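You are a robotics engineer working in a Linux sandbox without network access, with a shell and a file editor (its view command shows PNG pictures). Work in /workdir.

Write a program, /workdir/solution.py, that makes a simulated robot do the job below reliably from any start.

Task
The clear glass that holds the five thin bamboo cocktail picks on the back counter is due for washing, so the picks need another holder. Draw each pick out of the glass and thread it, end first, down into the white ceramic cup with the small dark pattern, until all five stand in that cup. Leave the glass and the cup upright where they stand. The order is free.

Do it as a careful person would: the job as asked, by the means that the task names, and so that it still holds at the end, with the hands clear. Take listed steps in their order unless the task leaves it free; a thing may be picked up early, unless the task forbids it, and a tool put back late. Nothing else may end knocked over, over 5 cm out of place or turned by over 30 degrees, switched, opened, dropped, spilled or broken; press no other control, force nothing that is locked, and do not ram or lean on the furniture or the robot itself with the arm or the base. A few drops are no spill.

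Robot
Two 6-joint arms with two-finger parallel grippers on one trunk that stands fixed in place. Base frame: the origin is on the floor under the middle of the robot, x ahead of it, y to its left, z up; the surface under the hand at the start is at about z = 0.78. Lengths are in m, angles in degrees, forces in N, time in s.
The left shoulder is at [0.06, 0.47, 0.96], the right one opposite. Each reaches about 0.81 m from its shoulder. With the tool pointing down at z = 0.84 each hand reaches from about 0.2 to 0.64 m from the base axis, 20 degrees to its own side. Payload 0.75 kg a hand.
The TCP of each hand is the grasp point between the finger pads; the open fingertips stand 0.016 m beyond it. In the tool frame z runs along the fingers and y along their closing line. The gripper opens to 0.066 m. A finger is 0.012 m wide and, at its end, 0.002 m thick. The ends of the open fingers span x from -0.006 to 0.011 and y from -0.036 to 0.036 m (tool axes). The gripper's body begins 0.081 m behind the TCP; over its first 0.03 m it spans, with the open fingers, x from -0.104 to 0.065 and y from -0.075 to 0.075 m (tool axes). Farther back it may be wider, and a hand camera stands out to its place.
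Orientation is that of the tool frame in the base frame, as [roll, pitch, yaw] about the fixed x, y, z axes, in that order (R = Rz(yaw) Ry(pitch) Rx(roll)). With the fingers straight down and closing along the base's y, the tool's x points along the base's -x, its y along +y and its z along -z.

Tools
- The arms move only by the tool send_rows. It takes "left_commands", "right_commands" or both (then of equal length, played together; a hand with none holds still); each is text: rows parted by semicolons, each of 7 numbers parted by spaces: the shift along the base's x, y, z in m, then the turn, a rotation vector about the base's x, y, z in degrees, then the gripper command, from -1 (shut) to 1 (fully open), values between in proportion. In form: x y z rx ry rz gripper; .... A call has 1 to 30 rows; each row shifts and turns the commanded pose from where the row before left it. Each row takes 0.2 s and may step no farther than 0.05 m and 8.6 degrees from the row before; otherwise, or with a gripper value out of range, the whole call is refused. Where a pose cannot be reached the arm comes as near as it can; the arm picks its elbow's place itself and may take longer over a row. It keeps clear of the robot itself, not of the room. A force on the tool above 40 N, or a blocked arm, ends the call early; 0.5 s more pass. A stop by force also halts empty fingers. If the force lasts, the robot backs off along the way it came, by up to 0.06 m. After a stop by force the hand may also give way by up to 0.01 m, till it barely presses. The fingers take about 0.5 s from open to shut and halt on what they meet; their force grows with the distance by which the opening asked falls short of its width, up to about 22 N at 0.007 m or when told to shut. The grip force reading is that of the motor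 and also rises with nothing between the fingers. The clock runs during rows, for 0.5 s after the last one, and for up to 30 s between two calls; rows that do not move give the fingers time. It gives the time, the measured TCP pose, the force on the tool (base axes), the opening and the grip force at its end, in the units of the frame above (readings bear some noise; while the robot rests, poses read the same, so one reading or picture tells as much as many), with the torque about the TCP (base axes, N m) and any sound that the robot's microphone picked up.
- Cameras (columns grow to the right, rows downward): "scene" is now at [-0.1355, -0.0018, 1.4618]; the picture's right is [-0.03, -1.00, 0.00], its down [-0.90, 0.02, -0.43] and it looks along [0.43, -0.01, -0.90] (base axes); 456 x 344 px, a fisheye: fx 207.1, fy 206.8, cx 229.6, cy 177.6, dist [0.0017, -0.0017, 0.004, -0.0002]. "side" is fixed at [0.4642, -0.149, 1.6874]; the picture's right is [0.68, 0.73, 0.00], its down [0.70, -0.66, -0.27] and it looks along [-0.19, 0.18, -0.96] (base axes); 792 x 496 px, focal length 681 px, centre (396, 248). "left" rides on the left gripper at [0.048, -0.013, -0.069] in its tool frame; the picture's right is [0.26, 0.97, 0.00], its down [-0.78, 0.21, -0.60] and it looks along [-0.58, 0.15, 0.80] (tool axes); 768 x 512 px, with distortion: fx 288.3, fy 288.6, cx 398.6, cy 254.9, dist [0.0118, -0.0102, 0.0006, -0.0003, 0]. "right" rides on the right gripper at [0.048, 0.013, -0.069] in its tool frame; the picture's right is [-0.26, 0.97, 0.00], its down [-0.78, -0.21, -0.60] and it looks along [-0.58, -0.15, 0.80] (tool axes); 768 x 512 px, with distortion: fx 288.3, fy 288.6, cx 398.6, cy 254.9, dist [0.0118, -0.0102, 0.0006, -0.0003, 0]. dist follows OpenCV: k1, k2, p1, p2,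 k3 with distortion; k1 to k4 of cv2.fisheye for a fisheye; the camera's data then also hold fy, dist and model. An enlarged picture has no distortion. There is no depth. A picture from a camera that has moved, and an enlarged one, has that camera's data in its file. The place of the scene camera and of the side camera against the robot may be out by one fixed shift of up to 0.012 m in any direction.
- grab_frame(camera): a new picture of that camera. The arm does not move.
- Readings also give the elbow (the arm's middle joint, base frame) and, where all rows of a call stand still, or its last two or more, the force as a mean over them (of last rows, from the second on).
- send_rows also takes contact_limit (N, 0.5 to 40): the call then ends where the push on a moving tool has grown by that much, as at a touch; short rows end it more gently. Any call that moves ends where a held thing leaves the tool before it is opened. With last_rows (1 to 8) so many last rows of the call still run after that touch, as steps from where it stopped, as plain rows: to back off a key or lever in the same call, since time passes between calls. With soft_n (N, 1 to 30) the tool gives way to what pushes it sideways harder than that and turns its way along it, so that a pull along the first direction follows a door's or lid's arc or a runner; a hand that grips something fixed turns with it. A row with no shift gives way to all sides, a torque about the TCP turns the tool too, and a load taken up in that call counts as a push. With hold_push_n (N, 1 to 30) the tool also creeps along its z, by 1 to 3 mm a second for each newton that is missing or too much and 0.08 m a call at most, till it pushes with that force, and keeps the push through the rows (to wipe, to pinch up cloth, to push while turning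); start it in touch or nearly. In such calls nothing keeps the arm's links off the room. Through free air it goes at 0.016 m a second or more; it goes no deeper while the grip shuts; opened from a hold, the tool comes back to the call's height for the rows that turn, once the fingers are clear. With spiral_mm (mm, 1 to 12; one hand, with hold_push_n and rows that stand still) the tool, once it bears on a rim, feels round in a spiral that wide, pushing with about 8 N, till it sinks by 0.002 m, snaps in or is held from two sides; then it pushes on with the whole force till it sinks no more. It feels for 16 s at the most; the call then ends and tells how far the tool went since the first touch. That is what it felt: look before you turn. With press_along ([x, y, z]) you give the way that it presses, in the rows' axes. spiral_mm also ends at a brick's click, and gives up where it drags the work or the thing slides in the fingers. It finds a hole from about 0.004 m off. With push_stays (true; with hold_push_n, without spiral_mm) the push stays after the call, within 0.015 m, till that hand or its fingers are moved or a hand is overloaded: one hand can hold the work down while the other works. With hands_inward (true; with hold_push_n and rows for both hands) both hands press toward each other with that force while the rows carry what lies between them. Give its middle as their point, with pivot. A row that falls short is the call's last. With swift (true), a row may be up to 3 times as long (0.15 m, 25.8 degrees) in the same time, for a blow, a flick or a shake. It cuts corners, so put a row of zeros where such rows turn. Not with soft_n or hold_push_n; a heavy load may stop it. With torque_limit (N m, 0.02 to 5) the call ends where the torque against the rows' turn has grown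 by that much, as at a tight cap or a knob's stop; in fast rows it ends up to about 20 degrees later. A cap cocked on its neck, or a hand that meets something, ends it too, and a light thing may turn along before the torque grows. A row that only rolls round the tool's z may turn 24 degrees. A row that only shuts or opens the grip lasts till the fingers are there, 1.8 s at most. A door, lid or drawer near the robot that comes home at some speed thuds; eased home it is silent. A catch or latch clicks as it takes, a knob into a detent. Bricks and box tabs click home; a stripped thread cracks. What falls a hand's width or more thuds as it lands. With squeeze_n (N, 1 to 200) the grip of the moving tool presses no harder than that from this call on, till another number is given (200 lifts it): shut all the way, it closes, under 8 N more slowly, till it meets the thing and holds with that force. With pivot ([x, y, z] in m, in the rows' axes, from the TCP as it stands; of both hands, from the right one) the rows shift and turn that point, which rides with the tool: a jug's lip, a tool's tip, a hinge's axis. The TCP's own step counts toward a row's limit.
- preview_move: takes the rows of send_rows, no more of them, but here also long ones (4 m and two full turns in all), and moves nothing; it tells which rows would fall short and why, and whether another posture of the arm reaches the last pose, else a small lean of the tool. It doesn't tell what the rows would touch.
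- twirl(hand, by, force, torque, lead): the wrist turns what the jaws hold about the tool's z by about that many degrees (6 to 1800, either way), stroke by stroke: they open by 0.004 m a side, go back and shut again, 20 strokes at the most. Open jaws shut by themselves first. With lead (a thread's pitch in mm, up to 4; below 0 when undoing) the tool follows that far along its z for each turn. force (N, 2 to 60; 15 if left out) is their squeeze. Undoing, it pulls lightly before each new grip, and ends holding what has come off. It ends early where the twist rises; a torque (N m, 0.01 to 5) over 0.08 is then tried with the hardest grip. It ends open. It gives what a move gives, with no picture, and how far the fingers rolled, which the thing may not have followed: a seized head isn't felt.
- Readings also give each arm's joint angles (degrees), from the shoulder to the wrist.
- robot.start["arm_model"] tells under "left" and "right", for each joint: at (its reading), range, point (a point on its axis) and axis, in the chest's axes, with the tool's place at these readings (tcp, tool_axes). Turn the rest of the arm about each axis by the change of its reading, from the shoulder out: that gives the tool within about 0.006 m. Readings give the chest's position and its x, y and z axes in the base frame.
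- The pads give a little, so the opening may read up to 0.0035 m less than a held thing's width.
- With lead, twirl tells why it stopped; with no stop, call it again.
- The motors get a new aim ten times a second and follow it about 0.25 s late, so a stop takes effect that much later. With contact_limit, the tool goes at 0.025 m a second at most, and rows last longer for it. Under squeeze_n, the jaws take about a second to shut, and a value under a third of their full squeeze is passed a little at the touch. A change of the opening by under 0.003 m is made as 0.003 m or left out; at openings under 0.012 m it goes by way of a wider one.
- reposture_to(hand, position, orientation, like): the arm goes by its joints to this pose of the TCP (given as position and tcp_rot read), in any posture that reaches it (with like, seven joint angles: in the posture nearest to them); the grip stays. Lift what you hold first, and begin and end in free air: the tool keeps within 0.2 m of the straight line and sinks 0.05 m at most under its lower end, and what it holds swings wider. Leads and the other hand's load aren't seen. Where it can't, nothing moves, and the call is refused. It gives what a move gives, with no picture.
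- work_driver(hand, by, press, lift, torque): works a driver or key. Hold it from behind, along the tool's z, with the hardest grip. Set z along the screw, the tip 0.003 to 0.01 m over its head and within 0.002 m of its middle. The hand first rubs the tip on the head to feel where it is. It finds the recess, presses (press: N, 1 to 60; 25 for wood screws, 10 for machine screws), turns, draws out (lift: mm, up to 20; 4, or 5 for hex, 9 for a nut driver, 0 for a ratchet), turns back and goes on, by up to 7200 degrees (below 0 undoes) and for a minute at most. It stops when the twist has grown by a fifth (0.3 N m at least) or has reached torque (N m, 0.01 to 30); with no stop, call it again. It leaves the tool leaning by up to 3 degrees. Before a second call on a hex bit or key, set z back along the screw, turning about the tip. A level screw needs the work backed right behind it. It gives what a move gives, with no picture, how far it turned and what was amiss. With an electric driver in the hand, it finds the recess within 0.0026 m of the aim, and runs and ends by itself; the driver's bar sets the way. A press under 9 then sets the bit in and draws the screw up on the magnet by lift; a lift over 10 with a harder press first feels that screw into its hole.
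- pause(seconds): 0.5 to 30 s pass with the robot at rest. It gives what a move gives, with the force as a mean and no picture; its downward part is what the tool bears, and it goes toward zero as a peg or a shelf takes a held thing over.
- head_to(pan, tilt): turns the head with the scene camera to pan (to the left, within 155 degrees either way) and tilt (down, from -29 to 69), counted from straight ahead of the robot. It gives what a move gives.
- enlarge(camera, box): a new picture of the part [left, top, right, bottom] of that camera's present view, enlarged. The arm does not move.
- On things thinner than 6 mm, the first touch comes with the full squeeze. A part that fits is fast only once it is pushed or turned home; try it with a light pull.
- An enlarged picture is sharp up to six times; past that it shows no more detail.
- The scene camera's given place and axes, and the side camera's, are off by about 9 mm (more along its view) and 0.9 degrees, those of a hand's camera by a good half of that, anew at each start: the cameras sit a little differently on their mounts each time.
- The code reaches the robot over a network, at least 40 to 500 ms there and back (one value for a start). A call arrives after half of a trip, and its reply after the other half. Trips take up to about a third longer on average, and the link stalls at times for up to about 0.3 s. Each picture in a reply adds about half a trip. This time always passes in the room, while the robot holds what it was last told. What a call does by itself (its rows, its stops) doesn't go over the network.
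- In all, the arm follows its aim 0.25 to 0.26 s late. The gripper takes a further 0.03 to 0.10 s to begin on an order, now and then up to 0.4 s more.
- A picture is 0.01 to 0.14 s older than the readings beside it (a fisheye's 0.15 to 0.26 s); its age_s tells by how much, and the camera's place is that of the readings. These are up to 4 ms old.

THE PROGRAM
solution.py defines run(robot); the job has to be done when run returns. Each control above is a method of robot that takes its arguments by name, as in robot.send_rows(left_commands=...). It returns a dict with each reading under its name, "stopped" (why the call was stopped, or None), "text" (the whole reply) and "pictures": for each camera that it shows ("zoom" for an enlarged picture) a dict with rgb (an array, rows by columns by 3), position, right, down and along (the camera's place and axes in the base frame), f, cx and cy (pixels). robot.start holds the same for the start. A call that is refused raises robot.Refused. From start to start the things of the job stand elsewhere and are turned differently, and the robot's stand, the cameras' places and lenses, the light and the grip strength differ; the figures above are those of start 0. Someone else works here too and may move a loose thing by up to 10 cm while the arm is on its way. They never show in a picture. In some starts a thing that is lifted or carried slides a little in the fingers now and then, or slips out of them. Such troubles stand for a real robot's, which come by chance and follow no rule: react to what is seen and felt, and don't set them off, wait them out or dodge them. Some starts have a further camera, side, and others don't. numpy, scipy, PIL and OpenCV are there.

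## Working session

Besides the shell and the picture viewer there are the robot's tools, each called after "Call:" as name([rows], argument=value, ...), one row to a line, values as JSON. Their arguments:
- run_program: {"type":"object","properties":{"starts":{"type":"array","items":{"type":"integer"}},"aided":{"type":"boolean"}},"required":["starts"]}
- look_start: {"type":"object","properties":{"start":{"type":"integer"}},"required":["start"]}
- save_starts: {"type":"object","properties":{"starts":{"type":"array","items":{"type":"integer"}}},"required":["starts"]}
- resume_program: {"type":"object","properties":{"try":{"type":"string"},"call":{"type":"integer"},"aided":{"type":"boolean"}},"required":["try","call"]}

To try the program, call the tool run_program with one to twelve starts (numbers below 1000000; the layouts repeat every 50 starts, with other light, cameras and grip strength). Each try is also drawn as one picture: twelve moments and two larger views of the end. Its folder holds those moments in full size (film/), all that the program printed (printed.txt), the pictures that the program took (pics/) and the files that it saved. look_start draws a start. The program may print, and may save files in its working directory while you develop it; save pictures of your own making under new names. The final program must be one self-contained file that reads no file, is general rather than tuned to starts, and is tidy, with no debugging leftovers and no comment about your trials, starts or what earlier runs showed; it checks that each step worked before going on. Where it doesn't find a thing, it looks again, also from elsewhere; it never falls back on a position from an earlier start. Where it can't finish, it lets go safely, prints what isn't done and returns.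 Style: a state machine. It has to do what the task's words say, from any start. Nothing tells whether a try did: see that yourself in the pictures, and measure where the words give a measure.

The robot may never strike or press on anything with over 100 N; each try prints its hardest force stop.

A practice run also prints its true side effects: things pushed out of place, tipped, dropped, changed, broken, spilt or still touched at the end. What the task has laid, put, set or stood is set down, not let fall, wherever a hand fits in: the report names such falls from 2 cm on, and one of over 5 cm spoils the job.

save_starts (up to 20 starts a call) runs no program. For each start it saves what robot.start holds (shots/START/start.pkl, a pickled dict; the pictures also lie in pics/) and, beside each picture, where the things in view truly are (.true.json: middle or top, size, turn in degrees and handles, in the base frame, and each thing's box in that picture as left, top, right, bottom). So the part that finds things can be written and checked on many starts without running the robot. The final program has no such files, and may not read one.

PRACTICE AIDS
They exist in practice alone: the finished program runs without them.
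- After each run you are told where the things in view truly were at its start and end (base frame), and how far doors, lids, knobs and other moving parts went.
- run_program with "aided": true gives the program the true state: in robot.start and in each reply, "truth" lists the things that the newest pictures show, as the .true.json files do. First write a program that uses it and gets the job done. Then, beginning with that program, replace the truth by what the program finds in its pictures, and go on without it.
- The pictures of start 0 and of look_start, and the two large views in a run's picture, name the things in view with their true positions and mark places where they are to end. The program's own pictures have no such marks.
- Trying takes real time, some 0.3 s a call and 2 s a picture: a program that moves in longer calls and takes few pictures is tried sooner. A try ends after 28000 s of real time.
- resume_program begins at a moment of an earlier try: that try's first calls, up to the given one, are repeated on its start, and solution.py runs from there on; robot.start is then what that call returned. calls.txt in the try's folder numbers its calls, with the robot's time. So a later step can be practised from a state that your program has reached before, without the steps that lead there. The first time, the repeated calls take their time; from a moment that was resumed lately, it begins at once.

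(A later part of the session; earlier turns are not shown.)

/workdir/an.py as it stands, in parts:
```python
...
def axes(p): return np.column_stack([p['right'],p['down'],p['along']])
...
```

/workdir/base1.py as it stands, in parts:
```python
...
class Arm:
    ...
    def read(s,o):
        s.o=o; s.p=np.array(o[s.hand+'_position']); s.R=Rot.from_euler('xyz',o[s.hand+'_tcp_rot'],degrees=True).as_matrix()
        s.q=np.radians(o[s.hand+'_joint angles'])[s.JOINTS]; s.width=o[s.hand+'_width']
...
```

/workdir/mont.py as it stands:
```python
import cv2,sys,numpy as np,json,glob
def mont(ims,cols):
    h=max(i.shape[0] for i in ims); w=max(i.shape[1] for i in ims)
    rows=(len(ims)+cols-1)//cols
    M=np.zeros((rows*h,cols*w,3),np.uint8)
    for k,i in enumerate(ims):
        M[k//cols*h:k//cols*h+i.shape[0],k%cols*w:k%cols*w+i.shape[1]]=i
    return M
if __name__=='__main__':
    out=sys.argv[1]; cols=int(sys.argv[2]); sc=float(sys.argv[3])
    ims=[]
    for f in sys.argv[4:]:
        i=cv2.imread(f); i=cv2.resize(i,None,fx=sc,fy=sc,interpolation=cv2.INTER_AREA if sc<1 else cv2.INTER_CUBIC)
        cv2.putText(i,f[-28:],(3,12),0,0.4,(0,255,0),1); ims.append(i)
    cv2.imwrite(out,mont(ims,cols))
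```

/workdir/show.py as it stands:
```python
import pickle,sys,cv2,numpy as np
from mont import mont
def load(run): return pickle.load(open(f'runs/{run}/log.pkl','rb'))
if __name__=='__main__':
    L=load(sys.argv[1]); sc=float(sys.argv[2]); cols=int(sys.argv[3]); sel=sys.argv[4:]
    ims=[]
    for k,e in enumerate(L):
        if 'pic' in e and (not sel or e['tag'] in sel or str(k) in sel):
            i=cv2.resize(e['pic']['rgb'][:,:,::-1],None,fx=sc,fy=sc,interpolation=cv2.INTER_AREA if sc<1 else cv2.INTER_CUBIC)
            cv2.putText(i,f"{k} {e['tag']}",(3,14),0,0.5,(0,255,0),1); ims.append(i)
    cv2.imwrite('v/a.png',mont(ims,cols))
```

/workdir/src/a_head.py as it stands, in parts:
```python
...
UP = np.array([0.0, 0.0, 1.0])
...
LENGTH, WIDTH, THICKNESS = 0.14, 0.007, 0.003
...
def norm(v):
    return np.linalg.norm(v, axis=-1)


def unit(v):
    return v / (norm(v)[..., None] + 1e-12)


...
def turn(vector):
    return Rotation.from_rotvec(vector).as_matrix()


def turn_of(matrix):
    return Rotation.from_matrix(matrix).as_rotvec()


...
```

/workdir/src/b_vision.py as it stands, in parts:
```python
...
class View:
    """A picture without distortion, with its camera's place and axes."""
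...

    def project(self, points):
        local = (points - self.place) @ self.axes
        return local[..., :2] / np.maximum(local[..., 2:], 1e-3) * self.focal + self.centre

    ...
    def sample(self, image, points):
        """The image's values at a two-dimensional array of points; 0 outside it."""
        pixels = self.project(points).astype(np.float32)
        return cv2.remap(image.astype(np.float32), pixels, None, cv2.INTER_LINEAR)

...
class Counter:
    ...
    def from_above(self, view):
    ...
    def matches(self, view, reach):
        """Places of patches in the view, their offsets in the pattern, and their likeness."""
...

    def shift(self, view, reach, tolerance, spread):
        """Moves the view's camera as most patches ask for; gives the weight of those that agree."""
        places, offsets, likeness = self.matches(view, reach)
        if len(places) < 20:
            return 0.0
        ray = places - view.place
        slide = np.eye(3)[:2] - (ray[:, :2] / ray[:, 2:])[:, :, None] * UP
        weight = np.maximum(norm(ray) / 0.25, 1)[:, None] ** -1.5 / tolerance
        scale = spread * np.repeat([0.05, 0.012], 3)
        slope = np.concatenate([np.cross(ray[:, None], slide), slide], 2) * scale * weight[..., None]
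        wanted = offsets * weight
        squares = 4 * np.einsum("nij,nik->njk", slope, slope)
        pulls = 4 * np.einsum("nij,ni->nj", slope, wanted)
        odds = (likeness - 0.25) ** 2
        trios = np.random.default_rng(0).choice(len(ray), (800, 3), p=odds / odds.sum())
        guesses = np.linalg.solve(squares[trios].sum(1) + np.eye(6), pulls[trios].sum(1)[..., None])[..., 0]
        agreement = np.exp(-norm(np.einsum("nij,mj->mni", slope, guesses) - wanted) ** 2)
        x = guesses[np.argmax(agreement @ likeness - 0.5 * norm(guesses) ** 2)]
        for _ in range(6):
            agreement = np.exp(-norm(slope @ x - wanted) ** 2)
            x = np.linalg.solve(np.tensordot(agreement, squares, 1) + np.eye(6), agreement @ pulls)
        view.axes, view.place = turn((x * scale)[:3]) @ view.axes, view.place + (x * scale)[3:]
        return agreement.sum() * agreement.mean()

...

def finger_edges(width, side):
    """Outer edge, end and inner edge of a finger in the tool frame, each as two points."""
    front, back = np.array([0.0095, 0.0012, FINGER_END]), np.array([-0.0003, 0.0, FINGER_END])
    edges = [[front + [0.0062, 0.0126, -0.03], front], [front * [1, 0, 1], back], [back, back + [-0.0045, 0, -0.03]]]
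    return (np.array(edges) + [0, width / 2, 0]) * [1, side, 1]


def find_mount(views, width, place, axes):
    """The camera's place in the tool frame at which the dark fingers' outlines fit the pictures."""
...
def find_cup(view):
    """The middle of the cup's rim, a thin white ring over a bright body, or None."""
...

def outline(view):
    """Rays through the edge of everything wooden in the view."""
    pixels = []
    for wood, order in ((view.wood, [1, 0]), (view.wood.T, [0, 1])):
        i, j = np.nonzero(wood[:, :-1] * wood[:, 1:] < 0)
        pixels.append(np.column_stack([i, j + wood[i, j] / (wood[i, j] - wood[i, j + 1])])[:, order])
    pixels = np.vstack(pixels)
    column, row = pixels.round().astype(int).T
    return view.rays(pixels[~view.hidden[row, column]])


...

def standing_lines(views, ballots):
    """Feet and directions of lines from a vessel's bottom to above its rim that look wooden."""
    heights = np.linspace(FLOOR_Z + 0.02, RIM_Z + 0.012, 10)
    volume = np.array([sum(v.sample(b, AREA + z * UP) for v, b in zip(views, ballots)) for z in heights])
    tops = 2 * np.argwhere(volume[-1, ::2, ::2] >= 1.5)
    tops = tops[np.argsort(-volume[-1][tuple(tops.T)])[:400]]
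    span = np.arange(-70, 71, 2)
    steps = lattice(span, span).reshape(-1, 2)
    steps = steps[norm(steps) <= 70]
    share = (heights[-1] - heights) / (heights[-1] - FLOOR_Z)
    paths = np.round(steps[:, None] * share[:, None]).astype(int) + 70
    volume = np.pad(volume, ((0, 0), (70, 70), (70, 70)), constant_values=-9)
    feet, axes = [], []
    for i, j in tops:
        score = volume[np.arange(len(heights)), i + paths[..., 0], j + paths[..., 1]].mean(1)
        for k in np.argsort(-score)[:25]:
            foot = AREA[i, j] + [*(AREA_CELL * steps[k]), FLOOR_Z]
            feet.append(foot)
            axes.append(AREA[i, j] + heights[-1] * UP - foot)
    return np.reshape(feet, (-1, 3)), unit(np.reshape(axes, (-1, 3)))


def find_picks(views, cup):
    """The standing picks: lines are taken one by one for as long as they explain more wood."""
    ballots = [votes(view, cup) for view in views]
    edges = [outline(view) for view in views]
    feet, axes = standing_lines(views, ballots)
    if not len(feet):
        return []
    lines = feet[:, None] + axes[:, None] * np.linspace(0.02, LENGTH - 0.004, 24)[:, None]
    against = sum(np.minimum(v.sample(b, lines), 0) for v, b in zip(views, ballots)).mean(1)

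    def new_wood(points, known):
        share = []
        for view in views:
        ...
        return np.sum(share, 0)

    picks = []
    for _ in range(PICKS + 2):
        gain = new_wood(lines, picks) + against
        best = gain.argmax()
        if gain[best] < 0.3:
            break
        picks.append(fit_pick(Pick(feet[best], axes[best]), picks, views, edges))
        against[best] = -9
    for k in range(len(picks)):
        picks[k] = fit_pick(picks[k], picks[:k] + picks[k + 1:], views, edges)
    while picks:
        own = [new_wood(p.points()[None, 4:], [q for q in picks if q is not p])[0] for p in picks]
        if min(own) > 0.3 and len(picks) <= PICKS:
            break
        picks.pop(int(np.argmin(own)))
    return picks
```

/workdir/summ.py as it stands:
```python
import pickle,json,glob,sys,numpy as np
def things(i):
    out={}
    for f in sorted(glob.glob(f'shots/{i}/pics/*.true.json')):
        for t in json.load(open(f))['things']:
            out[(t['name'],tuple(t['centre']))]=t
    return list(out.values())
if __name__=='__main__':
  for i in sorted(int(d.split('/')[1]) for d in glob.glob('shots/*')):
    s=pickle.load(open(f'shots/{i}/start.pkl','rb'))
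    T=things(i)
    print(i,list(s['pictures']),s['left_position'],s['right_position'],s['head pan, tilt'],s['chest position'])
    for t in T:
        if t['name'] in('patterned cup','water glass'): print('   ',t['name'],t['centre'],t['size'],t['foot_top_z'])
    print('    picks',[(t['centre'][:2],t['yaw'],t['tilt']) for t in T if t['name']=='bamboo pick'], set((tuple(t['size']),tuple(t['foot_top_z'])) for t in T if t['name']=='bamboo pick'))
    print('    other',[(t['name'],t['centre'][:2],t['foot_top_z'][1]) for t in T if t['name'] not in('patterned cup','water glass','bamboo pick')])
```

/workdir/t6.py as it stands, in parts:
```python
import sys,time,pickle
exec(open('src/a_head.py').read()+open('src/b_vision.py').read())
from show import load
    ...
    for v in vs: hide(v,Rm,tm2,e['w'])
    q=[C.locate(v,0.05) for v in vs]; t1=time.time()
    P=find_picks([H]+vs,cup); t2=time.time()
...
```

View /workdir/v/a.png

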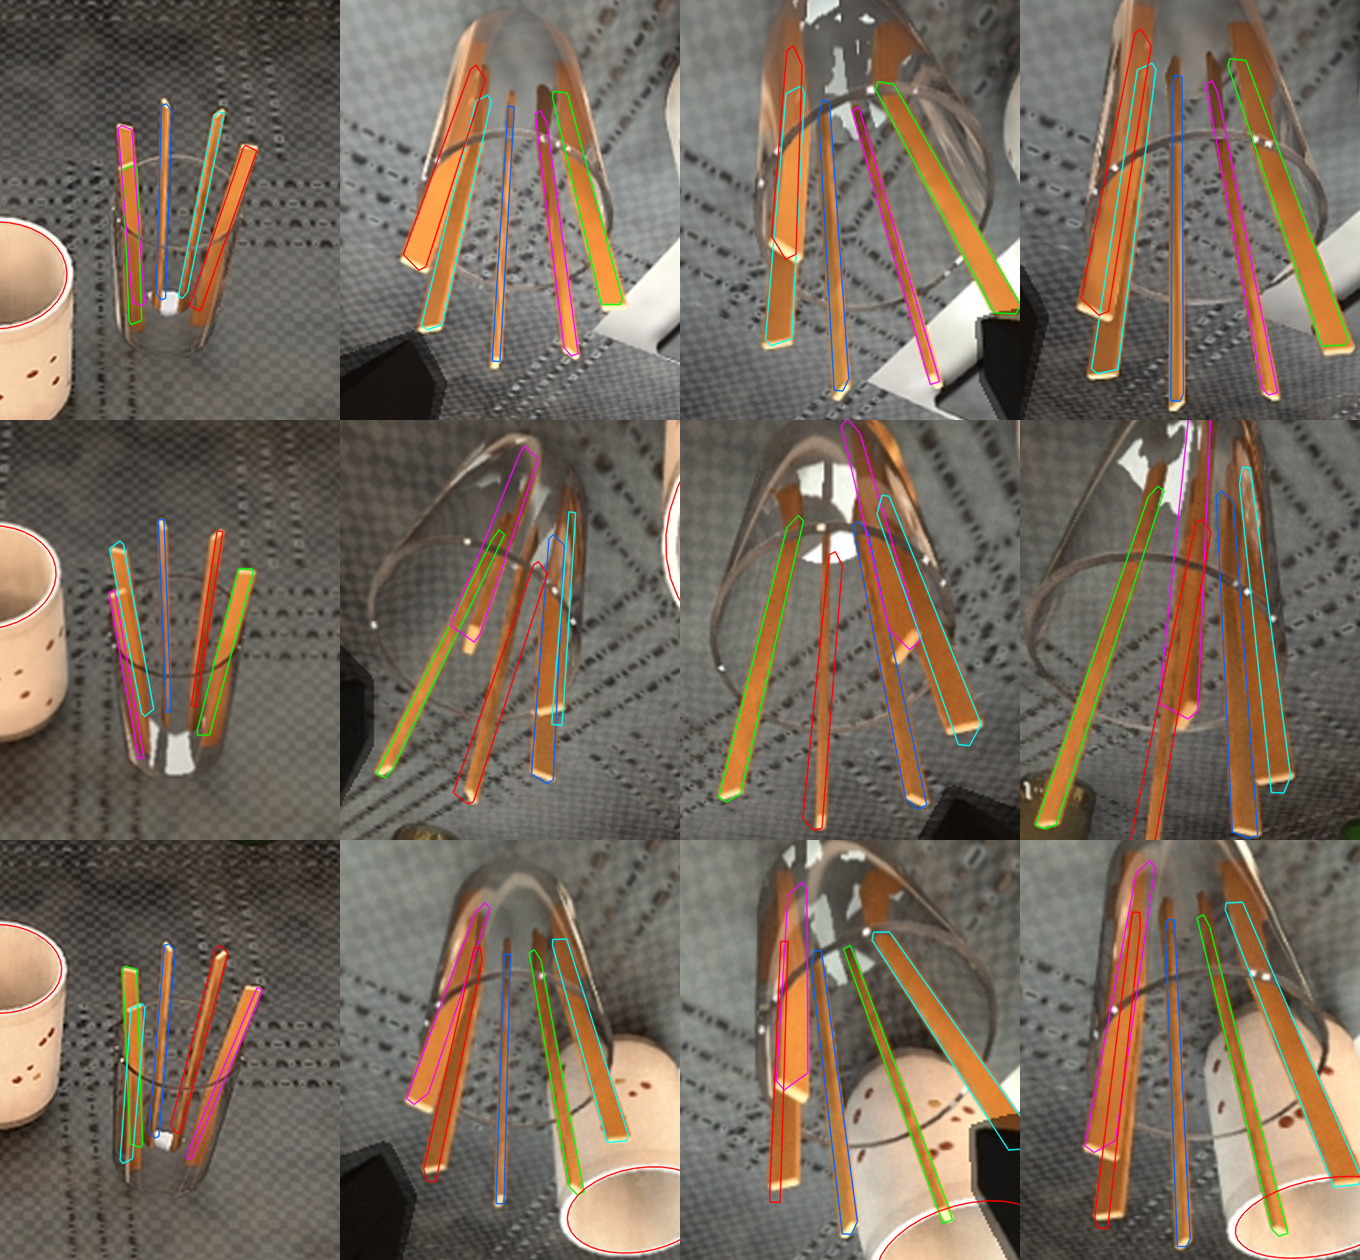

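```bash
cd /workdir && python3 - <<'EOF'
s=open('src/b_vision.py').read()
a=s.index('    def shift(self, view, reach'); b=s.index('def finger_edges')
s=s[:a]+'''    @staticmethod
    def slopes(view, places):
        """How the places slide over the counter as the view's camera turns and shifts."""
        ray = places - view.place
        slide = np.eye(3)[:2] - (ray[:, :2] / ray[:, 2:])[:, :, None] * UP
        return np.concatenate([np.cross(ray[:, None], slide), slide], 2)

    def shift(self, view, reach, tolerance, spread):
        """Moves the view's camera as most patches ask for; gives the weight of those that agree."""
        places, offsets, likeness = self.matches(view, reach)
        if len(places) < 20:
            return 0.0
        weight = np.maximum(norm(places - view.place) / 0.25, 1)[:, None] ** -1.5 / tolerance
        scale = spread * np.repeat([0.05, 0.012], 3)
        slope, wanted = self.slopes(view, places) * scale * weight[..., None], offsets * weight
        squares = 4 * np.einsum("nij,nik->njk", slope, slope)
        pulls = 4 * np.einsum("nij,ni->nj", slope, wanted)
        odds = (likeness - 0.25) ** 2
        trios = np.random.default_rng(0).choice(len(places), (800, 3), p=odds / odds.sum())
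        guesses = np.linalg.solve(squares[trios].sum(1) + np.eye(6), pulls[trios].sum(1)[..., None])[..., 0]
        agreement = np.exp(-norm(np.einsum("nij,mj->mni", slope, guesses) - wanted) ** 2)
        x = guesses[np.argmax(agreement @ likeness - 0.5 * norm(guesses) ** 2)]
        for _ in range(6):
            agreement = np.exp(-norm(slope @ x - wanted) ** 2)
            x = np.linalg.solve(np.tensordot(agreement, squares, 1) + np.eye(6), agreement @ pulls)
        view.nudge(x * scale)
        return agreement.sum() * agreement.mean()

    def locate(self, view, reach):
        """Corrects the view's camera; gives how well the pattern then fits."""
        self.shift(view, reach, 0.0035, reach / 0.05)
        self.shift(view, 0.012, 0.002, 0.4)
        return self.shift(view, 0.005, 0.001, 0.4)

    def level(self, head, views):
        """Corrects the head camera's own tilt from located hand views."""
        scale = np.r_[np.tile(np.repeat([0.05, 0.02], 3), len(views)), np.repeat([0.01, 0.005], 3)]
        slope, wanted = [], []
        for k, view in enumerate(views):
            places, offsets, _ = self.matches(view, 0.005)
            rows = np.zeros((len(places), 2, len(scale)))
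            rows[..., 6 * k:6 * k + 6], rows[..., -6:] = self.slopes(view, places), -self.slopes(head, places)
            slope.append(rows.reshape(-1, len(scale)) * scale / 0.0005)
            wanted.append(offsets.ravel() / 0.0005)
        slope, wanted = np.vstack(slope + [np.eye(len(scale))]), np.concatenate(wanted + [0 * scale])
        x = least_squares(lambda x: slope @ x - wanted, 0 * scale, jac=lambda x: slope.copy(), loss="cauchy").x
        for view, change in zip(views + [head], (x * scale).reshape(-1, 6)):
            view.nudge(change)
        self.pattern, self.seen = self.from_above(head)


'''+s[b:]
s=s.replace('''    def project(self, points):''','''    def nudge(self, change):
        self.axes, self.place = turn(change[:3]) @ self.axes, self.place + change[3:]

    def project(self, points):''')
a=s.index('def outline(view)'); b=s.index('def standing_lines')
s=s[:a]+'''def breadth(pick, view):
    """The direction across the pick as the view sees it, and half the pick's breadth that way."""
    across = unit(np.cross(pick.axis, pick.foot - view.place))
    return across, WIDTH / 2 * abs(across @ pick.wide) + THICKNESS / 2 * abs(across @ pick.thin)


def side_points(pick, others, view, reach):
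    """Where the wood ends on either side of the pick, unless another pick ends there."""
    across, half = breadth(pick, view)
    sides = np.repeat([-1, 1], 24)
    middles = np.tile(pick.points(26)[1:-1], (2, 1))
    offsets = half + np.linspace(-reach, reach, 21)
    lines = middles[:, None] + (sides[:, None] * offsets)[..., None] * across
    wood = view.sample(view.wood, lines)
    ends = (wood[:, :-1] > 0) & (wood[:, 1:] < 0) & (view.sample(view.hidden, lines)[:, 1:] == 0)
    row = np.nonzero(ends.any(1))[0]
    k = (ends[row] / (1 + np.abs(np.arange(20) - 9.5))).argmax(1)
    share = (wood[row, k] / (wood[row, k] - wood[row, k + 1]))[:, None]
    points, sides = lines[row, k] * (1 - share) + lines[row, k + 1] * share, sides[row]
    for other in others:
        same_way = sides * np.sign(breadth(other, view)[0] @ across)
        mine = np.abs(overhang(pick, view, points, sides)) < np.abs(overhang(other, view, points, same_way))
        pixels, (foot, top) = view.project(points), view.project(np.array([other.foot, other.top]))
        mine |= ((pixels - foot) @ (top - foot) < 0) | ((pixels - top) @ (top - foot) > 0)
        points, sides = points[mine], sides[mine]
    return points, sides


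def overhang(pick, view, points, sides):
    """How many pixels the points seem to lie outside the given sides of the pick."""
    across, half = breadth(pick, view)
    rays, to_foot = unit(points - view.place), pick.foot - view.place
    onward = np.cross(across, pick.axis)
    return (sides * (rays @ across) - half * (rays @ onward) / (to_foot @ onward)) * view.focal[0] - 0.2


def fit_pick(pick, others, views, reaches=(0.003, 0.0015), foot_spread=(0.02, 0.02, 0.0001)):
    """The pick laid onto the wooden edges beside it."""
    spread = np.array([*foot_spread, 0.02, 0.02, 10.0])
    for reach in reaches:
        edges = [side_points(pick, others, view, reach) for view in views]

        def misfit(x):
            varied = pick.varied(x * spread)
            return np.concatenate([x] + [overhang(varied, view, *edge) for view, edge in zip(views, edges)])

        fits = [least_squares(misfit, np.r_[np.zeros(5), roll], loss="cauchy", f_scale=300 * reach, max_nfev=8)
                for roll in ((0, 0.08, 0.16, 0.24) if reach > 0.002 else (0,))]
        pick = pick.varied(min(fits, key=lambda fit: fit.cost).x * spread)
    return pick


def fit_picks(picks, views):
    picks = list(picks)
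    for k in 2 * list(range(len(picks))):
        picks[k] = fit_pick(picks[k], picks[:k] + picks[k + 1:], views)
    return picks


'''+s[b:]
s=s.replace("    edges = [outline(view) for view in views]\n","").replace("picks, views, edges))","[], views))")
s=s.replace('''    for k in range(len(picks)):
        picks[k] = fit_pick(picks[k], picks[:k] + picks[k + 1:], views, edges)
''','''    picks = fit_picks(picks, views)
''')
open('src/b_vision.py','w').write(s)
s=open('t6.py').read()
s=s.replace("t1=time.time()","R0=H.axes.copy(); C.level(H,vs); q=[C.locate(v,0.01) for v in vs]; cup,sc,ring=find_cup(H); print(np.degrees(turn_of(H.axes@R0.T))); t1=time.time()")
open('t6.py','w').write(s)
EOF
python3 t6.py
```

```text
[ 0.  -0.4 -0. ]
006_start0 mount [ 51.8  13.4 -70.6] 0.89 q [214.4 230.9 136.5] cup 0.90 0.53 [8.  2.5] off [9.5 1.9] n 5 maxres 1.9 4.0 2.3 s
     tilt [7.  6.7 6.6 5.5 5.4] roll [ 9.5 10.   2.6 25.1 14.8] mean axis [1.7 0.1]
[-0.  -0.2 -0. ]
007_start1 mount [ 49.6  12.8 -73.6] 0.90 q [271.8 319.4 188. ] cup 0.87 0.45 [10.3 -9.8] off [ 10.3 -12.8] n 5 maxres 1.8 4.6 2.6 s
     tilt [6.1 7.  7.  6.2 7.2] roll [16.2 10.3 10.7 11.  10. ] mean axis [1.8 0.3]
[-0.6 -0.3  0.1]
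007_start2 mount [ 47.2 -12.6 -70.6] 0.70 q [455.2 374.7 237.3] cup 0.82 0.46 [8.  9.5] off [9.6 6.5] n 5 maxres 3.1 4.6 2.4 s
     tilt [7.3 7.3 6.6 3.8 4.5] roll [ 8.3  6.7  8.8 58.5 43.3] mean axis [ 2.6 -0.5]
[ 0.8  0.8 -0.1]
007_start3 mount [ 53.2 -13.2 -68.4] 0.77 q [476.6 387.5 282.3] cup 0.89 0.60 [  5.5 -10.3] off [  5.3 -11.4] n 5 maxres 1.8 4.6 1.9 s
     tilt [6.5 7.1 7.1 5.7 6.8] roll [13.4  1.3  9.4 11.9  1.3] mean axis [2.  0.3]
[-0.2 -0.4  0. ]
007_start4 mount [ 48.3  -7.8 -59.8] 0.73 q [386.6 312.4 129.9] cup 0.94 0.51 [-9.7  1.7] off [-7.7  2.5] n 5 maxres 3.1 4.5 1.9 s
     tilt [7.1 7.  7.  4.8 6.3] roll [11.2  4.9 11.4  4.9 36.4] mean axis [2.  0.1]
[ 0.2 -0.1 -0. ]
007_start5 mount [ 59.4  12.  -77.1] 0.90 q [320.1 352.8 248.1] cup 0.85 0.51 [ 0.5 14. ] off [ 2.6 13. ] n 5 maxres 2.4 4.7 2.1 s
     tilt [5.8 6.1 7.7 5.8 6.7] roll [12.9 11.6  9.5 10.3 12. ] mean axis [2.  0.3]
[-0.   0.5  0. ]
007_start10 mount [ 47.2   9.5 -70. ] 0.91 q [313.5 373.6 214. ] cup 0.91 0.56 [11.8  4.5] off [13.7  4.6] n 5 maxres 2.4 4.6 2.3 s
     tilt [6.4 6.6 8.3 5.7 5.5] roll [10.3  7.1  4.  22.1 29.7] mean axis [2.3 0.9]
[-0.  -0.7 -0. ]
007_start15 mount [ 55.9  11.1 -73.7] 0.91 q [255.2 334.6 166. ] cup 0.75 0.48 [ 4.  -2.3] off [ 6.8 -3.1] n 5 maxres 0.9 4.3 2.3 s
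     tilt [6.7 6.9 8.6 7.  6.6] roll [ 9.6  9.9 62.2  6.8 11.1] mean axis [1.4 0.5]
[-0.1 -0.3 -0. ]
007_start21 mount [ 49.5  10.1 -69. ] 0.85 q [188.1 223.6 135.7] cup 0.91 0.41 [ 14.5 -11.5] off [ 15.3 -12.1] n 5 maxres 2.5 3.9 1.8 s
     tilt [7.  7.3 7.8 5.2 7. ] roll [ 9.  11.  13.3 26.5 10.8] mean axis [ 2.7 -0.1]
[ 0.8  0.  -0.1]
007_start23 mount [ 42.8  -9.4 -64.8] 0.81 q [280.4 285.1 139.6] cup 0.90 0.41 [13.8  2. ] off [12.8 -1.5] n 5 maxres 3.1 4.1 2.0 s
     tilt [6.7 7.1 5.9 7.3 6.6] roll [13.6  9.9 23.7  9.7  3.7] mean axis [1.9 0.4]
[ 0.6 -0.2 -0.1]
007_start25 mount [ 51.  -20.4 -74. ] 0.75 q [313.5 313.6 153.2] cup 0.83 0.35 [11.5  5.7] off [12.7  7.1] n 5 maxres 5.0 4.5 2.4 s
     tilt [6.9 6.9 7.4 6.5 6. ] roll [13.4  4.8 11.6  8.7 47.4] mean axis [2.5 0.1]
```

View /workdir/v/a.png

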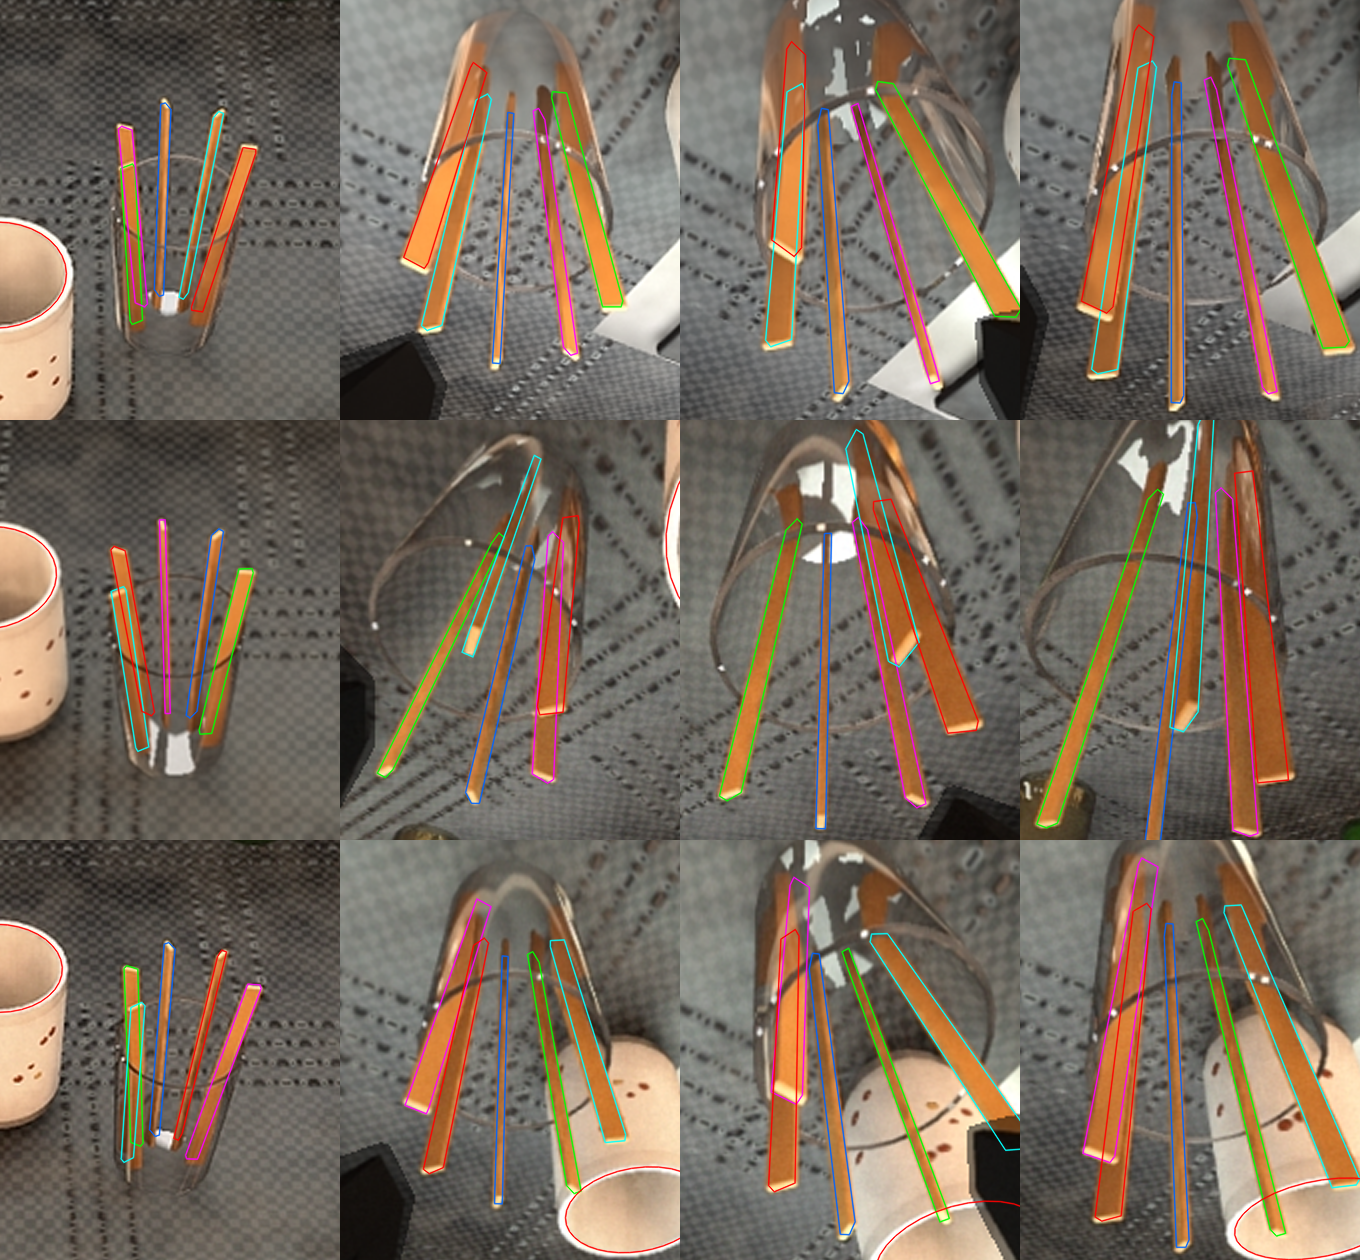

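```bash
cd /workdir && cat > t7.py <<'EOF'
from t6 import *
ims=[]
for i in range(30):
    s=pickle.load(open(f'shots/{i}/start.pkl','rb'))
    if i==0:
        for h in('left','right'): print({k:np.round(v,3).tolist() for k,v in s['arm_model'][h].items()})
    out=[]
    for h in('left','right'):
        v=View(s['pictures'][h]); R=Rotation.from_euler('xyz',s[h+'_tcp_rot'],degrees=True).as_matrix()
        tm,fit=find_mount([v],s[h+'_width'],R.T@(v.place-s[h+'_position']),R.T@v.axes); out.append(f'{tm*1000} {fit:.2f} {np.round(s[h+"_position"],2).tolist()}')
    print(i,*out)
EOF
python3 t7.py; python3 mont.py v/a.png 3 1 shots/0/pics/*scene.png shots/7/pics/*scene.png shots/13/pics/*scene.png shots/17/pics/*scene.png shots/22/pics/*scene.png shots/28/pics/*scene.png
```

```text
Traceback (most recent call last):
  File "/workdir/t7.py", line 6, in <module>
    for h in('left','right'): print({k:np.round(v,3).tolist() for k,v in s['arm_model'][h].items()})
                                       ~~~~~~~~^^^^^
numpy._core._exceptions._UFuncOutputCastingError: Cannot cast ufunc 'multiply' output from dtype('float64') to dtype('bool') with casting rule 'same_kind'
```

View /workdir/v/a.png

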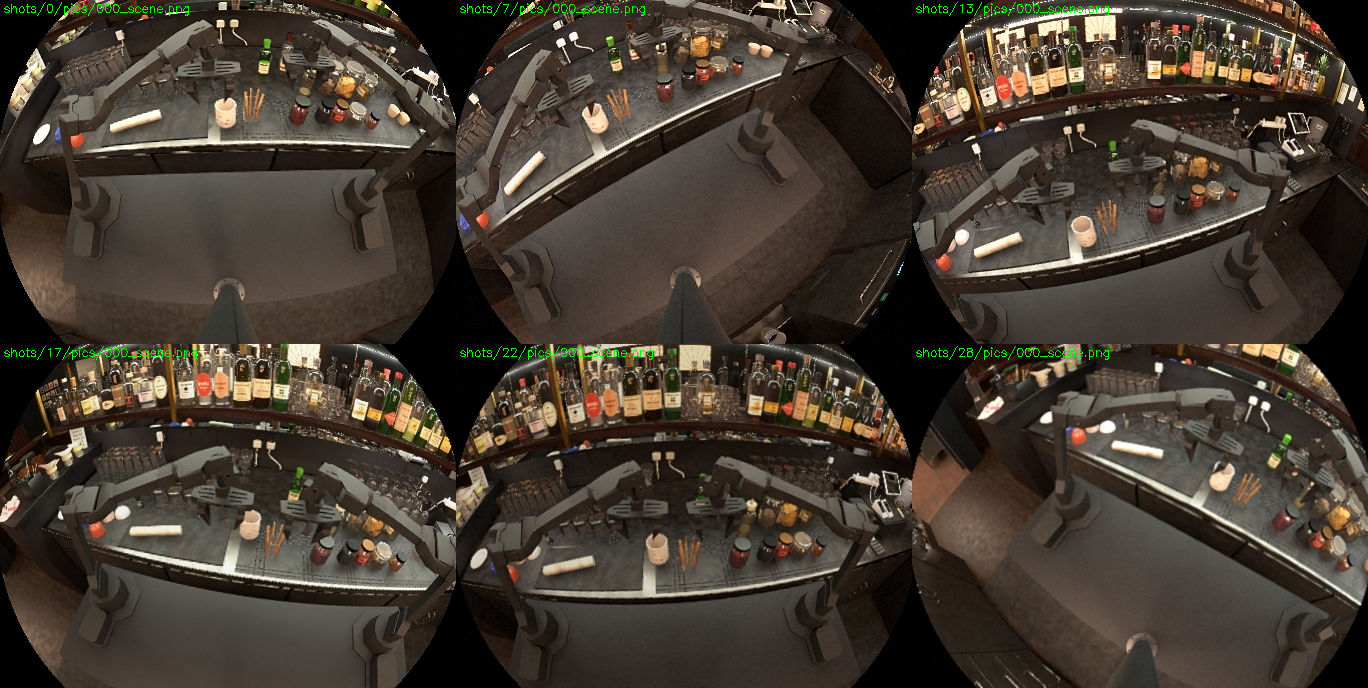

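```bash
cd /workdir && sed -i "s/print({k:np.round(v,3).tolist() for k,v in s\['arm_model'\]\[h\].items()})/print(s['arm_model'][h])/" t7.py && python3 t7.py; python3 -c "
from summ import *
for i in range(30):
    T=things(i); c=[t['centre'][:2] for t in T if t['name']=='patterned cup'][0]; p=np.mean([t['centre'][:2] for t in T if t['name']=='bamboo pick'],0)-[0.009,0.002]; print(i,c,p.round(3),end=' | ')
"
```

```text
{'at': [62.2, 30.51, 0.0, 43.86, 0.03, 106.53, 62.15], 'range': [[-175.0, 175.0], [-104.0, 70.0], [0.0, 0.0], [2.0, 178.0], [-175.0, 175.0], [-105.0, 126.0], [-175.0, 175.0]], 'point': [[0.06, 0.47, -0.0481], [0.06, 0.47, 0.0], [0.06, 0.47, 0.0], [0.155, 0.2899, 0.2282], [0.2448, 0.1195, 0.2821], [0.2897, 0.0343, 0.3091], [0.2889, 0.0357, 0.2043]], 'axis': [[0.0, 0.0, -1.0], [0.8846, 0.4663, 0.0], [0.0, 0.0, 0.0], [0.8846, 0.4663, 0.0], [-0.4491, 0.8519, -0.2695], [0.8847, 0.4662, -0.0005], [0.0077, -0.0136, 0.9999]], 'slides': [False, False, False, False, False, False, False], 'tcp': [0.2882, 0.037, 0.1093], 'tool_axes': [[-1.0, 0.0002, 0.0069], [0.0003, 0.9999, 0.0136], [-0.0069, 0.0136, -0.9999]]}
{'at': [39.1, 1.34, 0.0, 86.19, 0.14, 93.07, 38.97], 'range': [[-175.0, 175.0], [-104.0, 70.0], [0.0, 0.0], [2.0, 178.0], [-175.0, 175.0], [-105.0, 126.0], [-175.0, 175.0]], 'point': [[0.06, -0.47, -0.048], [0.06, -0.47, 0.0], [0.06, -0.47, 0.0], [0.1116, -0.428, 0.2985], [0.2667, -0.302, 0.3072], [0.3442, -0.239, 0.3115], [0.3432, -0.2395, 0.2068]], 'axis': [[0.0, 0.0, 1.0], [-0.6307, 0.7761, 0.0], [0.0, 0.0, 0.0], [-0.6307, 0.7761, 0.0], [0.7753, 0.6301, 0.0432], [-0.6307, 0.776, 0.0025], [-0.0096, -0.0046, -0.9999]], 'slides': [False, False, False, False, False, False, False], 'tcp': [0.3424, -0.2399, 0.1118], 'tool_axes': [[-1.0, -0.0016, 0.0088], [-0.0016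, 1.0, -0.0046], [-0.0088, -0.0046, -1.0]]}
0 [ 44.2 -11.2 -67.4] 0.91 [0.29, 0.04, 1.07] [ 51.8  13.3 -71.1] 0.67 [0.34, -0.24, 1.07]
1 [ 41.9 -16.3 -71.9] 0.78 [0.27, 0.1, 1.11] [ 50.3  12.6 -76.6] 0.74 [0.3, -0.19, 1.14]
2 [ 47.  -12.5 -70.1] 0.91 [0.31, 0.17, 1.07] [ 54.5  13.5 -76.5] 0.83 [0.26, -0.12, 1.07]
3 [ 53.2 -13.4 -68.6] 0.92 [0.27, 0.11, 1.12] [ 45.9  16.2 -62. ] 0.68 [0.26, -0.12, 1.07]
4 [ 48.3  -7.6 -59.5] 0.91 [0.31, 0.17, 1.07] [ 47.9   7.8 -71.9] 0.75 [0.27, -0.1, 1.07]
5 [ 54.8 -11.2 -81.5] 0.94 [0.28, 0.06, 1.1] [ 59.3  12.1 -77.2] 0.81 [0.31, -0.16, 1.07]
6 [ 54.1 -10.9 -81.6] 0.93 [0.27, 0.11, 1.07] [ 56.9  15.5 -74. ] 0.73 [0.27, -0.11, 1.07]
7 [ 40.7 -17.7 -72.2] 0.86 [0.29, 0.03, 1.07] [ 49.5   9.3 -64. ] 0.72 [0.36, -0.26, 1.07]
8 [ 50.2 -11.6 -74.9] 0.90 [0.29, 0.02, 1.07] [ 51.4  12.8 -72.5] 0.86 [0.34, -0.24, 1.1]
9 [ 51.  -10.4 -80.2] 0.93 [0.28, 0.09, 1.09] [ 46.9  11.8 -66.9] 0.66 [0.28, -0.08, 1.07]
10 [ 41.4 -17.6 -72. ] 0.84 [0.26, 0.13, 1.12] [ 49.4   8.2 -77.3] 0.69 [0.27, -0.11, 1.07]
11 [ 45.8  -8.3 -66.8] 0.86 [0.27, 0.1, 1.07] [ 58.4  11.1 -78.4] 0.90 [0.31, -0.17, 1.07]
12 [ 50.6 -13.7 -66. ] 0.84 [0.29, 0.03, 1.07] [ 45.8  11.5 -64.1] 0.84 [0.36, -0.31, 1.07]
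13 [ 58.4 -13.5 -75.5] 0.93 [0.27, 0.09, 1.07] [ 43.8  13.6 -61.6] 0.66 [0.32, -0.16, 1.07]
14 [ 48.5 -12.5 -70.3] 0.89 [0.28, 0.06, 1.07] [ 43.4  14.9 -62.8] 0.63 [0.3, -0.18, 1.11]
15 [ 51.9  -6.8 -70.9] 0.91 [0.4, 0.47, 1.11] [ 55.6  11.2 -73.4] 0.76 [0.38, -0.33, 1.11]
16 [ 56.4 -11.6 -75.9] 0.92 [0.27, 0.11, 1.11] [ 48.5  11.3 -69.7] 0.74 [0.27, -0.1, 1.1]
17 [ 54.2 -10.3 -79.2] 0.91 [0.27, 0.1, 1.07] [ 56.4  10.5 -78.9] 0.67 [0.27, -0.12, 1.07]
18 [ 51.7 -12.9 -73.6] 0.92 [0.29, 0.04, 1.09] [ 46.   11.7 -73.4] 0.88 [0.36, -0.22, 1.07]
19 [ 45.9 -10.5 -65.7] 0.88 [0.29, 0.04, 1.07] [ 47.4  15.2 -72.1] 0.71 [0.36, -0.22, 1.07]
20 [ 54.6 -12.8 -68.2] 0.87 [0.27, 0.09, 1.07] [ 51.4  14.9 -74.5] 0.84 [0.35, -0.23, 1.07]
21 [ 43.4  -6.6 -65.8] 0.92 [0.29, 0.04, 1.07] [ 49.6  10.2 -69.6] 0.61 [0.31, -0.17, 1.07]
22 [ 49.5 -11.4 -65.3] 0.90 [0.28, 0.08, 1.07] [ 51.7  10.7 -65.4] 0.83 [0.26, -0.12, 1.07]
23 [ 42.8  -9.1 -65.1] 0.85 [0.32, 0.15, 1.07] [ 56.5  15.4 -79.6] 0.65 [0.32, -0.16, 1.07]
24 [ 51.6 -14.4 -78.1] 0.93 [0.28, 0.09, 1.11] [ 52.8  12.7 -81.7] 0.58 [0.27, -0.1, 1.07]
25 [ 51.1 -20.4 -73.8] 0.86 [0.26, 0.13, 1.11] [ 48.4  14.4 -68.5] 0.63 [0.26, -0.13, 1.07]
26 [ 49.9 -15.2 -81.4] 0.85 [0.29, 0.03, 1.07] [ 46.2   9.  -68. ] 0.74 [0.29, -0.2, 1.12]
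27 [ 43.1  -9.9 -65.6] 0.91 [0.29, 0.05, 1.07] [ 54.8  13.6 -71.4] 0.76 [0.32, -0.26, 1.07]
28 [ 52.7 -18.  -69.8] 0.82 [0.27, 0.1, 1.07] [ 48.8  11.9 -68.3] 0.73 [0.32, -0.16, 1.09]
29 [ 48.4 -16.2 -70.1] 0.87 [0.28, 0.09, 1.07] [ 52.8  13.9 -75.9] 0.86 [0.38, -0.26, 1.07]
0 [0.447, -0.005] [ 0.46  -0.113] | 1 [0.406, 0.036] [ 0.46  -0.063] | 2 [0.352, 0.103] [ 0.36  -0.013] | 3 [0.277, 0.109] [ 0.36  -0.013] | 4 [0.446, 0.092] [ 0.41  -0.013] | 5 [0.392, 0.046] [ 0.36  -0.063] | 6 [0.441, 0.097] [ 0.41  -0.013] | 7 [0.482, -0.001] [ 0.46  -0.113] | 8 [0.331, -0.013] [ 0.41  -0.113] | 9 [0.389, 0.097] [ 0.41  -0.013] | 10 [0.312, 0.038] [ 0.41  -0.013] | 11 [0.375, 0.045] [ 0.36  -0.063] | 12 [0.456, -0.008] [ 0.41  -0.113] | 13 [0.385, 0.04] [ 0.41  -0.063] | 14 [0.353, 0.01] [ 0.41  -0.113] | 15 [0.266, -0.089] [ 0.36  -0.113] | 16 [0.397, 0.096] [ 0.46  -0.013] | 17 [0.501, 0.039] [ 0.41  -0.063] | 18 [0.329, -0.006] [ 0.41  -0.113] | 19 [0.503, -0.007] [ 0.46  -0.113] | 20 [0.394, 0.03] [ 0.41  -0.063] | 21 [0.523, -0.011] [ 0.46  -0.113] | 22 [0.415, 0.055] [ 0.36  -0.063] | 23 [0.5, 0.088] [ 0.46  -0.013] | 24 [0.264, 0.064] [ 0.36  -0.013] | 25 [0.491, 0.098] [ 0.46  -0.013] | 26 [0.412, -0.013] [ 0.46  -0.113] | 27 [0.406, 0.012] [ 0.41  -0.113] | 28 [0.497, 0.052] [ 0.46  -0.063] | 29 [0.404, 0.032] [ 0.41  -0.063] | 
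```

```bash
cd /workdir && df -h . | tail -1; du -sh runs; ls runs/007_start2 runs/007_start2/pics | head -30; cat runs/007_start2/pics/00[12]*.json | head -c 1500; head -c 1200 runs/007_start2/calls.txt; head -c 2500 runs/007_start2/log.txt
```

```text
/dev/vda        252G  2.4G   79G   3% /
847M	runs
runs/007_start2:
calls.txt
film
film.png
log.pkl
log.txt
pics
printed.txt
solution.py

runs/007_start2/pics:
000_left.json
000_left.png
000_right.json
000_right.png
000_scene.json
000_scene.png
000_side.json
000_side.png
005_zoom.json
005_zoom.png
007_left.json
007_left.png
010_left.json
010_left.png
012_left.json
012_left.png
013_zoom.json
013_zoom.png
015_left.json
1 1.3 s head_to
2 3.0 s send_rows
3 5.2 s send_rows
4 5.3 s enlarge
5 8.6 s send_rows
6 8.7 s grab_frame
7 10.4 s send_rows
8 10.6 s grab_frame
9 12.0 s send_rows
10 12.2 s grab_frame
11 12.6 s enlarge
12 14.2 s send_rows
13 14.4 s grab_frame
14 16.2 s send_rows
15 17.3 s send_rows
16 18.4 s send_rows
17 18.6 s grab_frame
18 20.3 s send_rows
19 23.2 s send_rows
20 23.4 s grab_frame
21 23.7 s enlarge
22 25.3 s send_rows
23 25.5 s grab_frame
24 28.3 s send_rows
25 28.5 s grab_frame
26 30.1 s send_rows
27 31.6 s send_rows
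28 31.9 s grab_frame
29 33.7 s send_rows
30 33.9 s grab_frame
31 35.9 s send_rows
32 37.0 s send_rows
33 37.2 s grab_frame
34 38.8 s send_rows
35 41.8 s send_rows
36 42.0 s grab_frame
37 42.3 s enlarge
38 43.9 s send_rows
39 44.1 s grab_frame
40 47.1 s send_rows
41 47.4 s grab_frame
42 49.0 s send_rows
43 50.7 s send_rows
44 50.9 s grab_frame
45 52.9 s send_rows
46 53.1 s grab_frame
47 55.2 s send_rows
48 56.3 s send_rows
49 57.5 s send_rows
50 57.7 s grab_frame
51 59.3 s send_rows
52 62.2 s send_rows
53 62.4 s grab_frame
54 62.7 s enlarge
55 64.5 s send_rows
56 64.8 s grab_frame
57 67.8 s send_rows
58 68.1 s grab_frame
59 69.7 s send_rows
60 71.5 s send_rows
61 71.7left t 3.0 to [0.3  0.33 1.1 ] err [-3.4 -0.7  3.3] rot [-0.4 -0.1 -0.1] sag [ 0.2 -0.4 -0.1  0.2  0.3  0.1] F [9.4, -7.7, 4.8] w 0.0661 0.0 str 0.441
right t 5.2 to [ 0.3  -0.33  1.1 ] err [-0.3 -0.4  2.4] rot [ 0.6  0.1 -0.2] sag [-0.3 -0.1 -0.2  0.4  0.2 -0.1] F [11.6, 6.5, 6.9] w 0.0661 0.0 str 0.442
arm left 0.5885001407211786
left t 8.6 to [0.349 0.062 1.02 ] err [ 1.7  1.2 -6.7] rot [ 0.6  1.1 -0.2] sag [-0.2  0.2 -0.2  0.7  0.6 -0.4] F [-9.4, 12.7, -4.1] w 0.0661 0.0 str 0.498
left t 10.4 to [0.313 0.005 1.   ] err [ 0.6 -3.2 -4. ] rot [0.1 0.2 0. ] sag [-0.1  0.8 -0.6  0.8  0.6 -0.3] F [-6.2, 15.9, -3.4] w 0.0661 0.0 str 0.516
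left t 12.0 to [0.328 0.038 0.96 ] err [-3.5  1.9 -3.7] rot [ 0.4  0.5 -0.4] sag [-0.   0.7 -0.1  1.   0.5 -0.6] F [10.1, -16.5, 1.1] w 0.0661 0.1 str 0.476
--- pick 0 yaw 116 misalign -7 lean 20.0
left t 14.2 to [0.337 0.031 0.961] err [ 1.5  3.5 -3.3] rot [-0.3 -0.2 -0.2] sag [-0.3  0.4  0.9  1.2 -0.3 -1.1] F [1.1, -2.7, 6.8] w 0.0215 0.1 str 0.484
left t 16.2 to [0.346 0.016 0.914] err [ 0.4 -0.1  2.7] rot [-0.1  0.1  0. ] sag [-0.4  0.3  0.7  1.3 -0.  -1.2] F [-7.4, 13.8, 1.1] w 0.0217 0.1 str 0.490
left t 17.3 to [0.346 0.016 0.914] err [-0.7  0.8 -2.1] rot [0.2 0.1 0. ] sag [-0.4  0.4  0.9  1.3 -0.1 -1.2] F [-1.6, 2.9, 3.9] w 0.0217 0.0 str 0.488
left t 18.4 to [0.346 0.016 0.914] err [ 1.4 -0.9  1.7] rot [ 0.1 -0.3  0.1] sag [-0.3  0.5  0.5  1.   0.1 -0.9] F [-8.7, 15.0, -1.9] w 0.0215 0.0 str 0.490
left t 20.3 grip w 0.0017 31.7 F [-6.5, 9.4, 0.9]
left t 23.2 to [0.338 0.034 1.062] err [ 2.3 -2.6  0.7] rot [-0.2  0.2  0. ] sag [-0.5  1.  -0.4  1.2  0.4 -1. ] F [0.0, -0.6, -8.4] w 0.0017 31.6 str 0.538
truth [([0.335, 0.021, 1.006], 119.0, 6), ([0.369, 0.01, 0.858], 66.0, 7), ([0.383, -0.006, 0.858], 14.0, 7), ([0.379, -0.029, 0.858], -37.0, 7), ([0.359, -0.04, 0.858], -89.0, 8)] [0.352 0.103 0.832]
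left t 25.3 to [0.354 0.102 1.068] err [ 0.7  1.4 -1.3] rot [-0.   0.1  0.3] sag [-0.6  0.9 -0.1  1.3  0.3 -0.9] F [12.3, -15.3, 4.7] w 0.0017 32.4 str 0.522
left t 28.3 to [0.37  0.081 0.92 ] err [-4.7  0.6  1.3] rot [ 0.2 -0.3  0.1] sag [-0.2  0.4  0.6  1.   0.1 -0.3] F [1.9, -2.8, 6.2] w 0.0017 31.5 str 0.495
left t 30.1 grip w 0.0177 0.0 F [2.1, -0.7, 5.3]
left t 31.6 to [0.361 0.087 0.98 ] err [ 2.4 -1.8 -1.2] rot [-0.2 -0.3  0.1] sag [-0.2  0.7  0.3  0.9 -0.1 -0.3] F [0.7, -0.9, -8.4] w 0.0177 0.0 str 0.512
--- pick 1 yaw 64 misalign -60 lean 21.0
left t 33.7 to [0.367 0.033 0.96 ] err [-2.7  2.4 -3.4] rot [ 0.2  0.4cat: 'runs/007_start2/pics/00[12]*.json': No such file or directory
```

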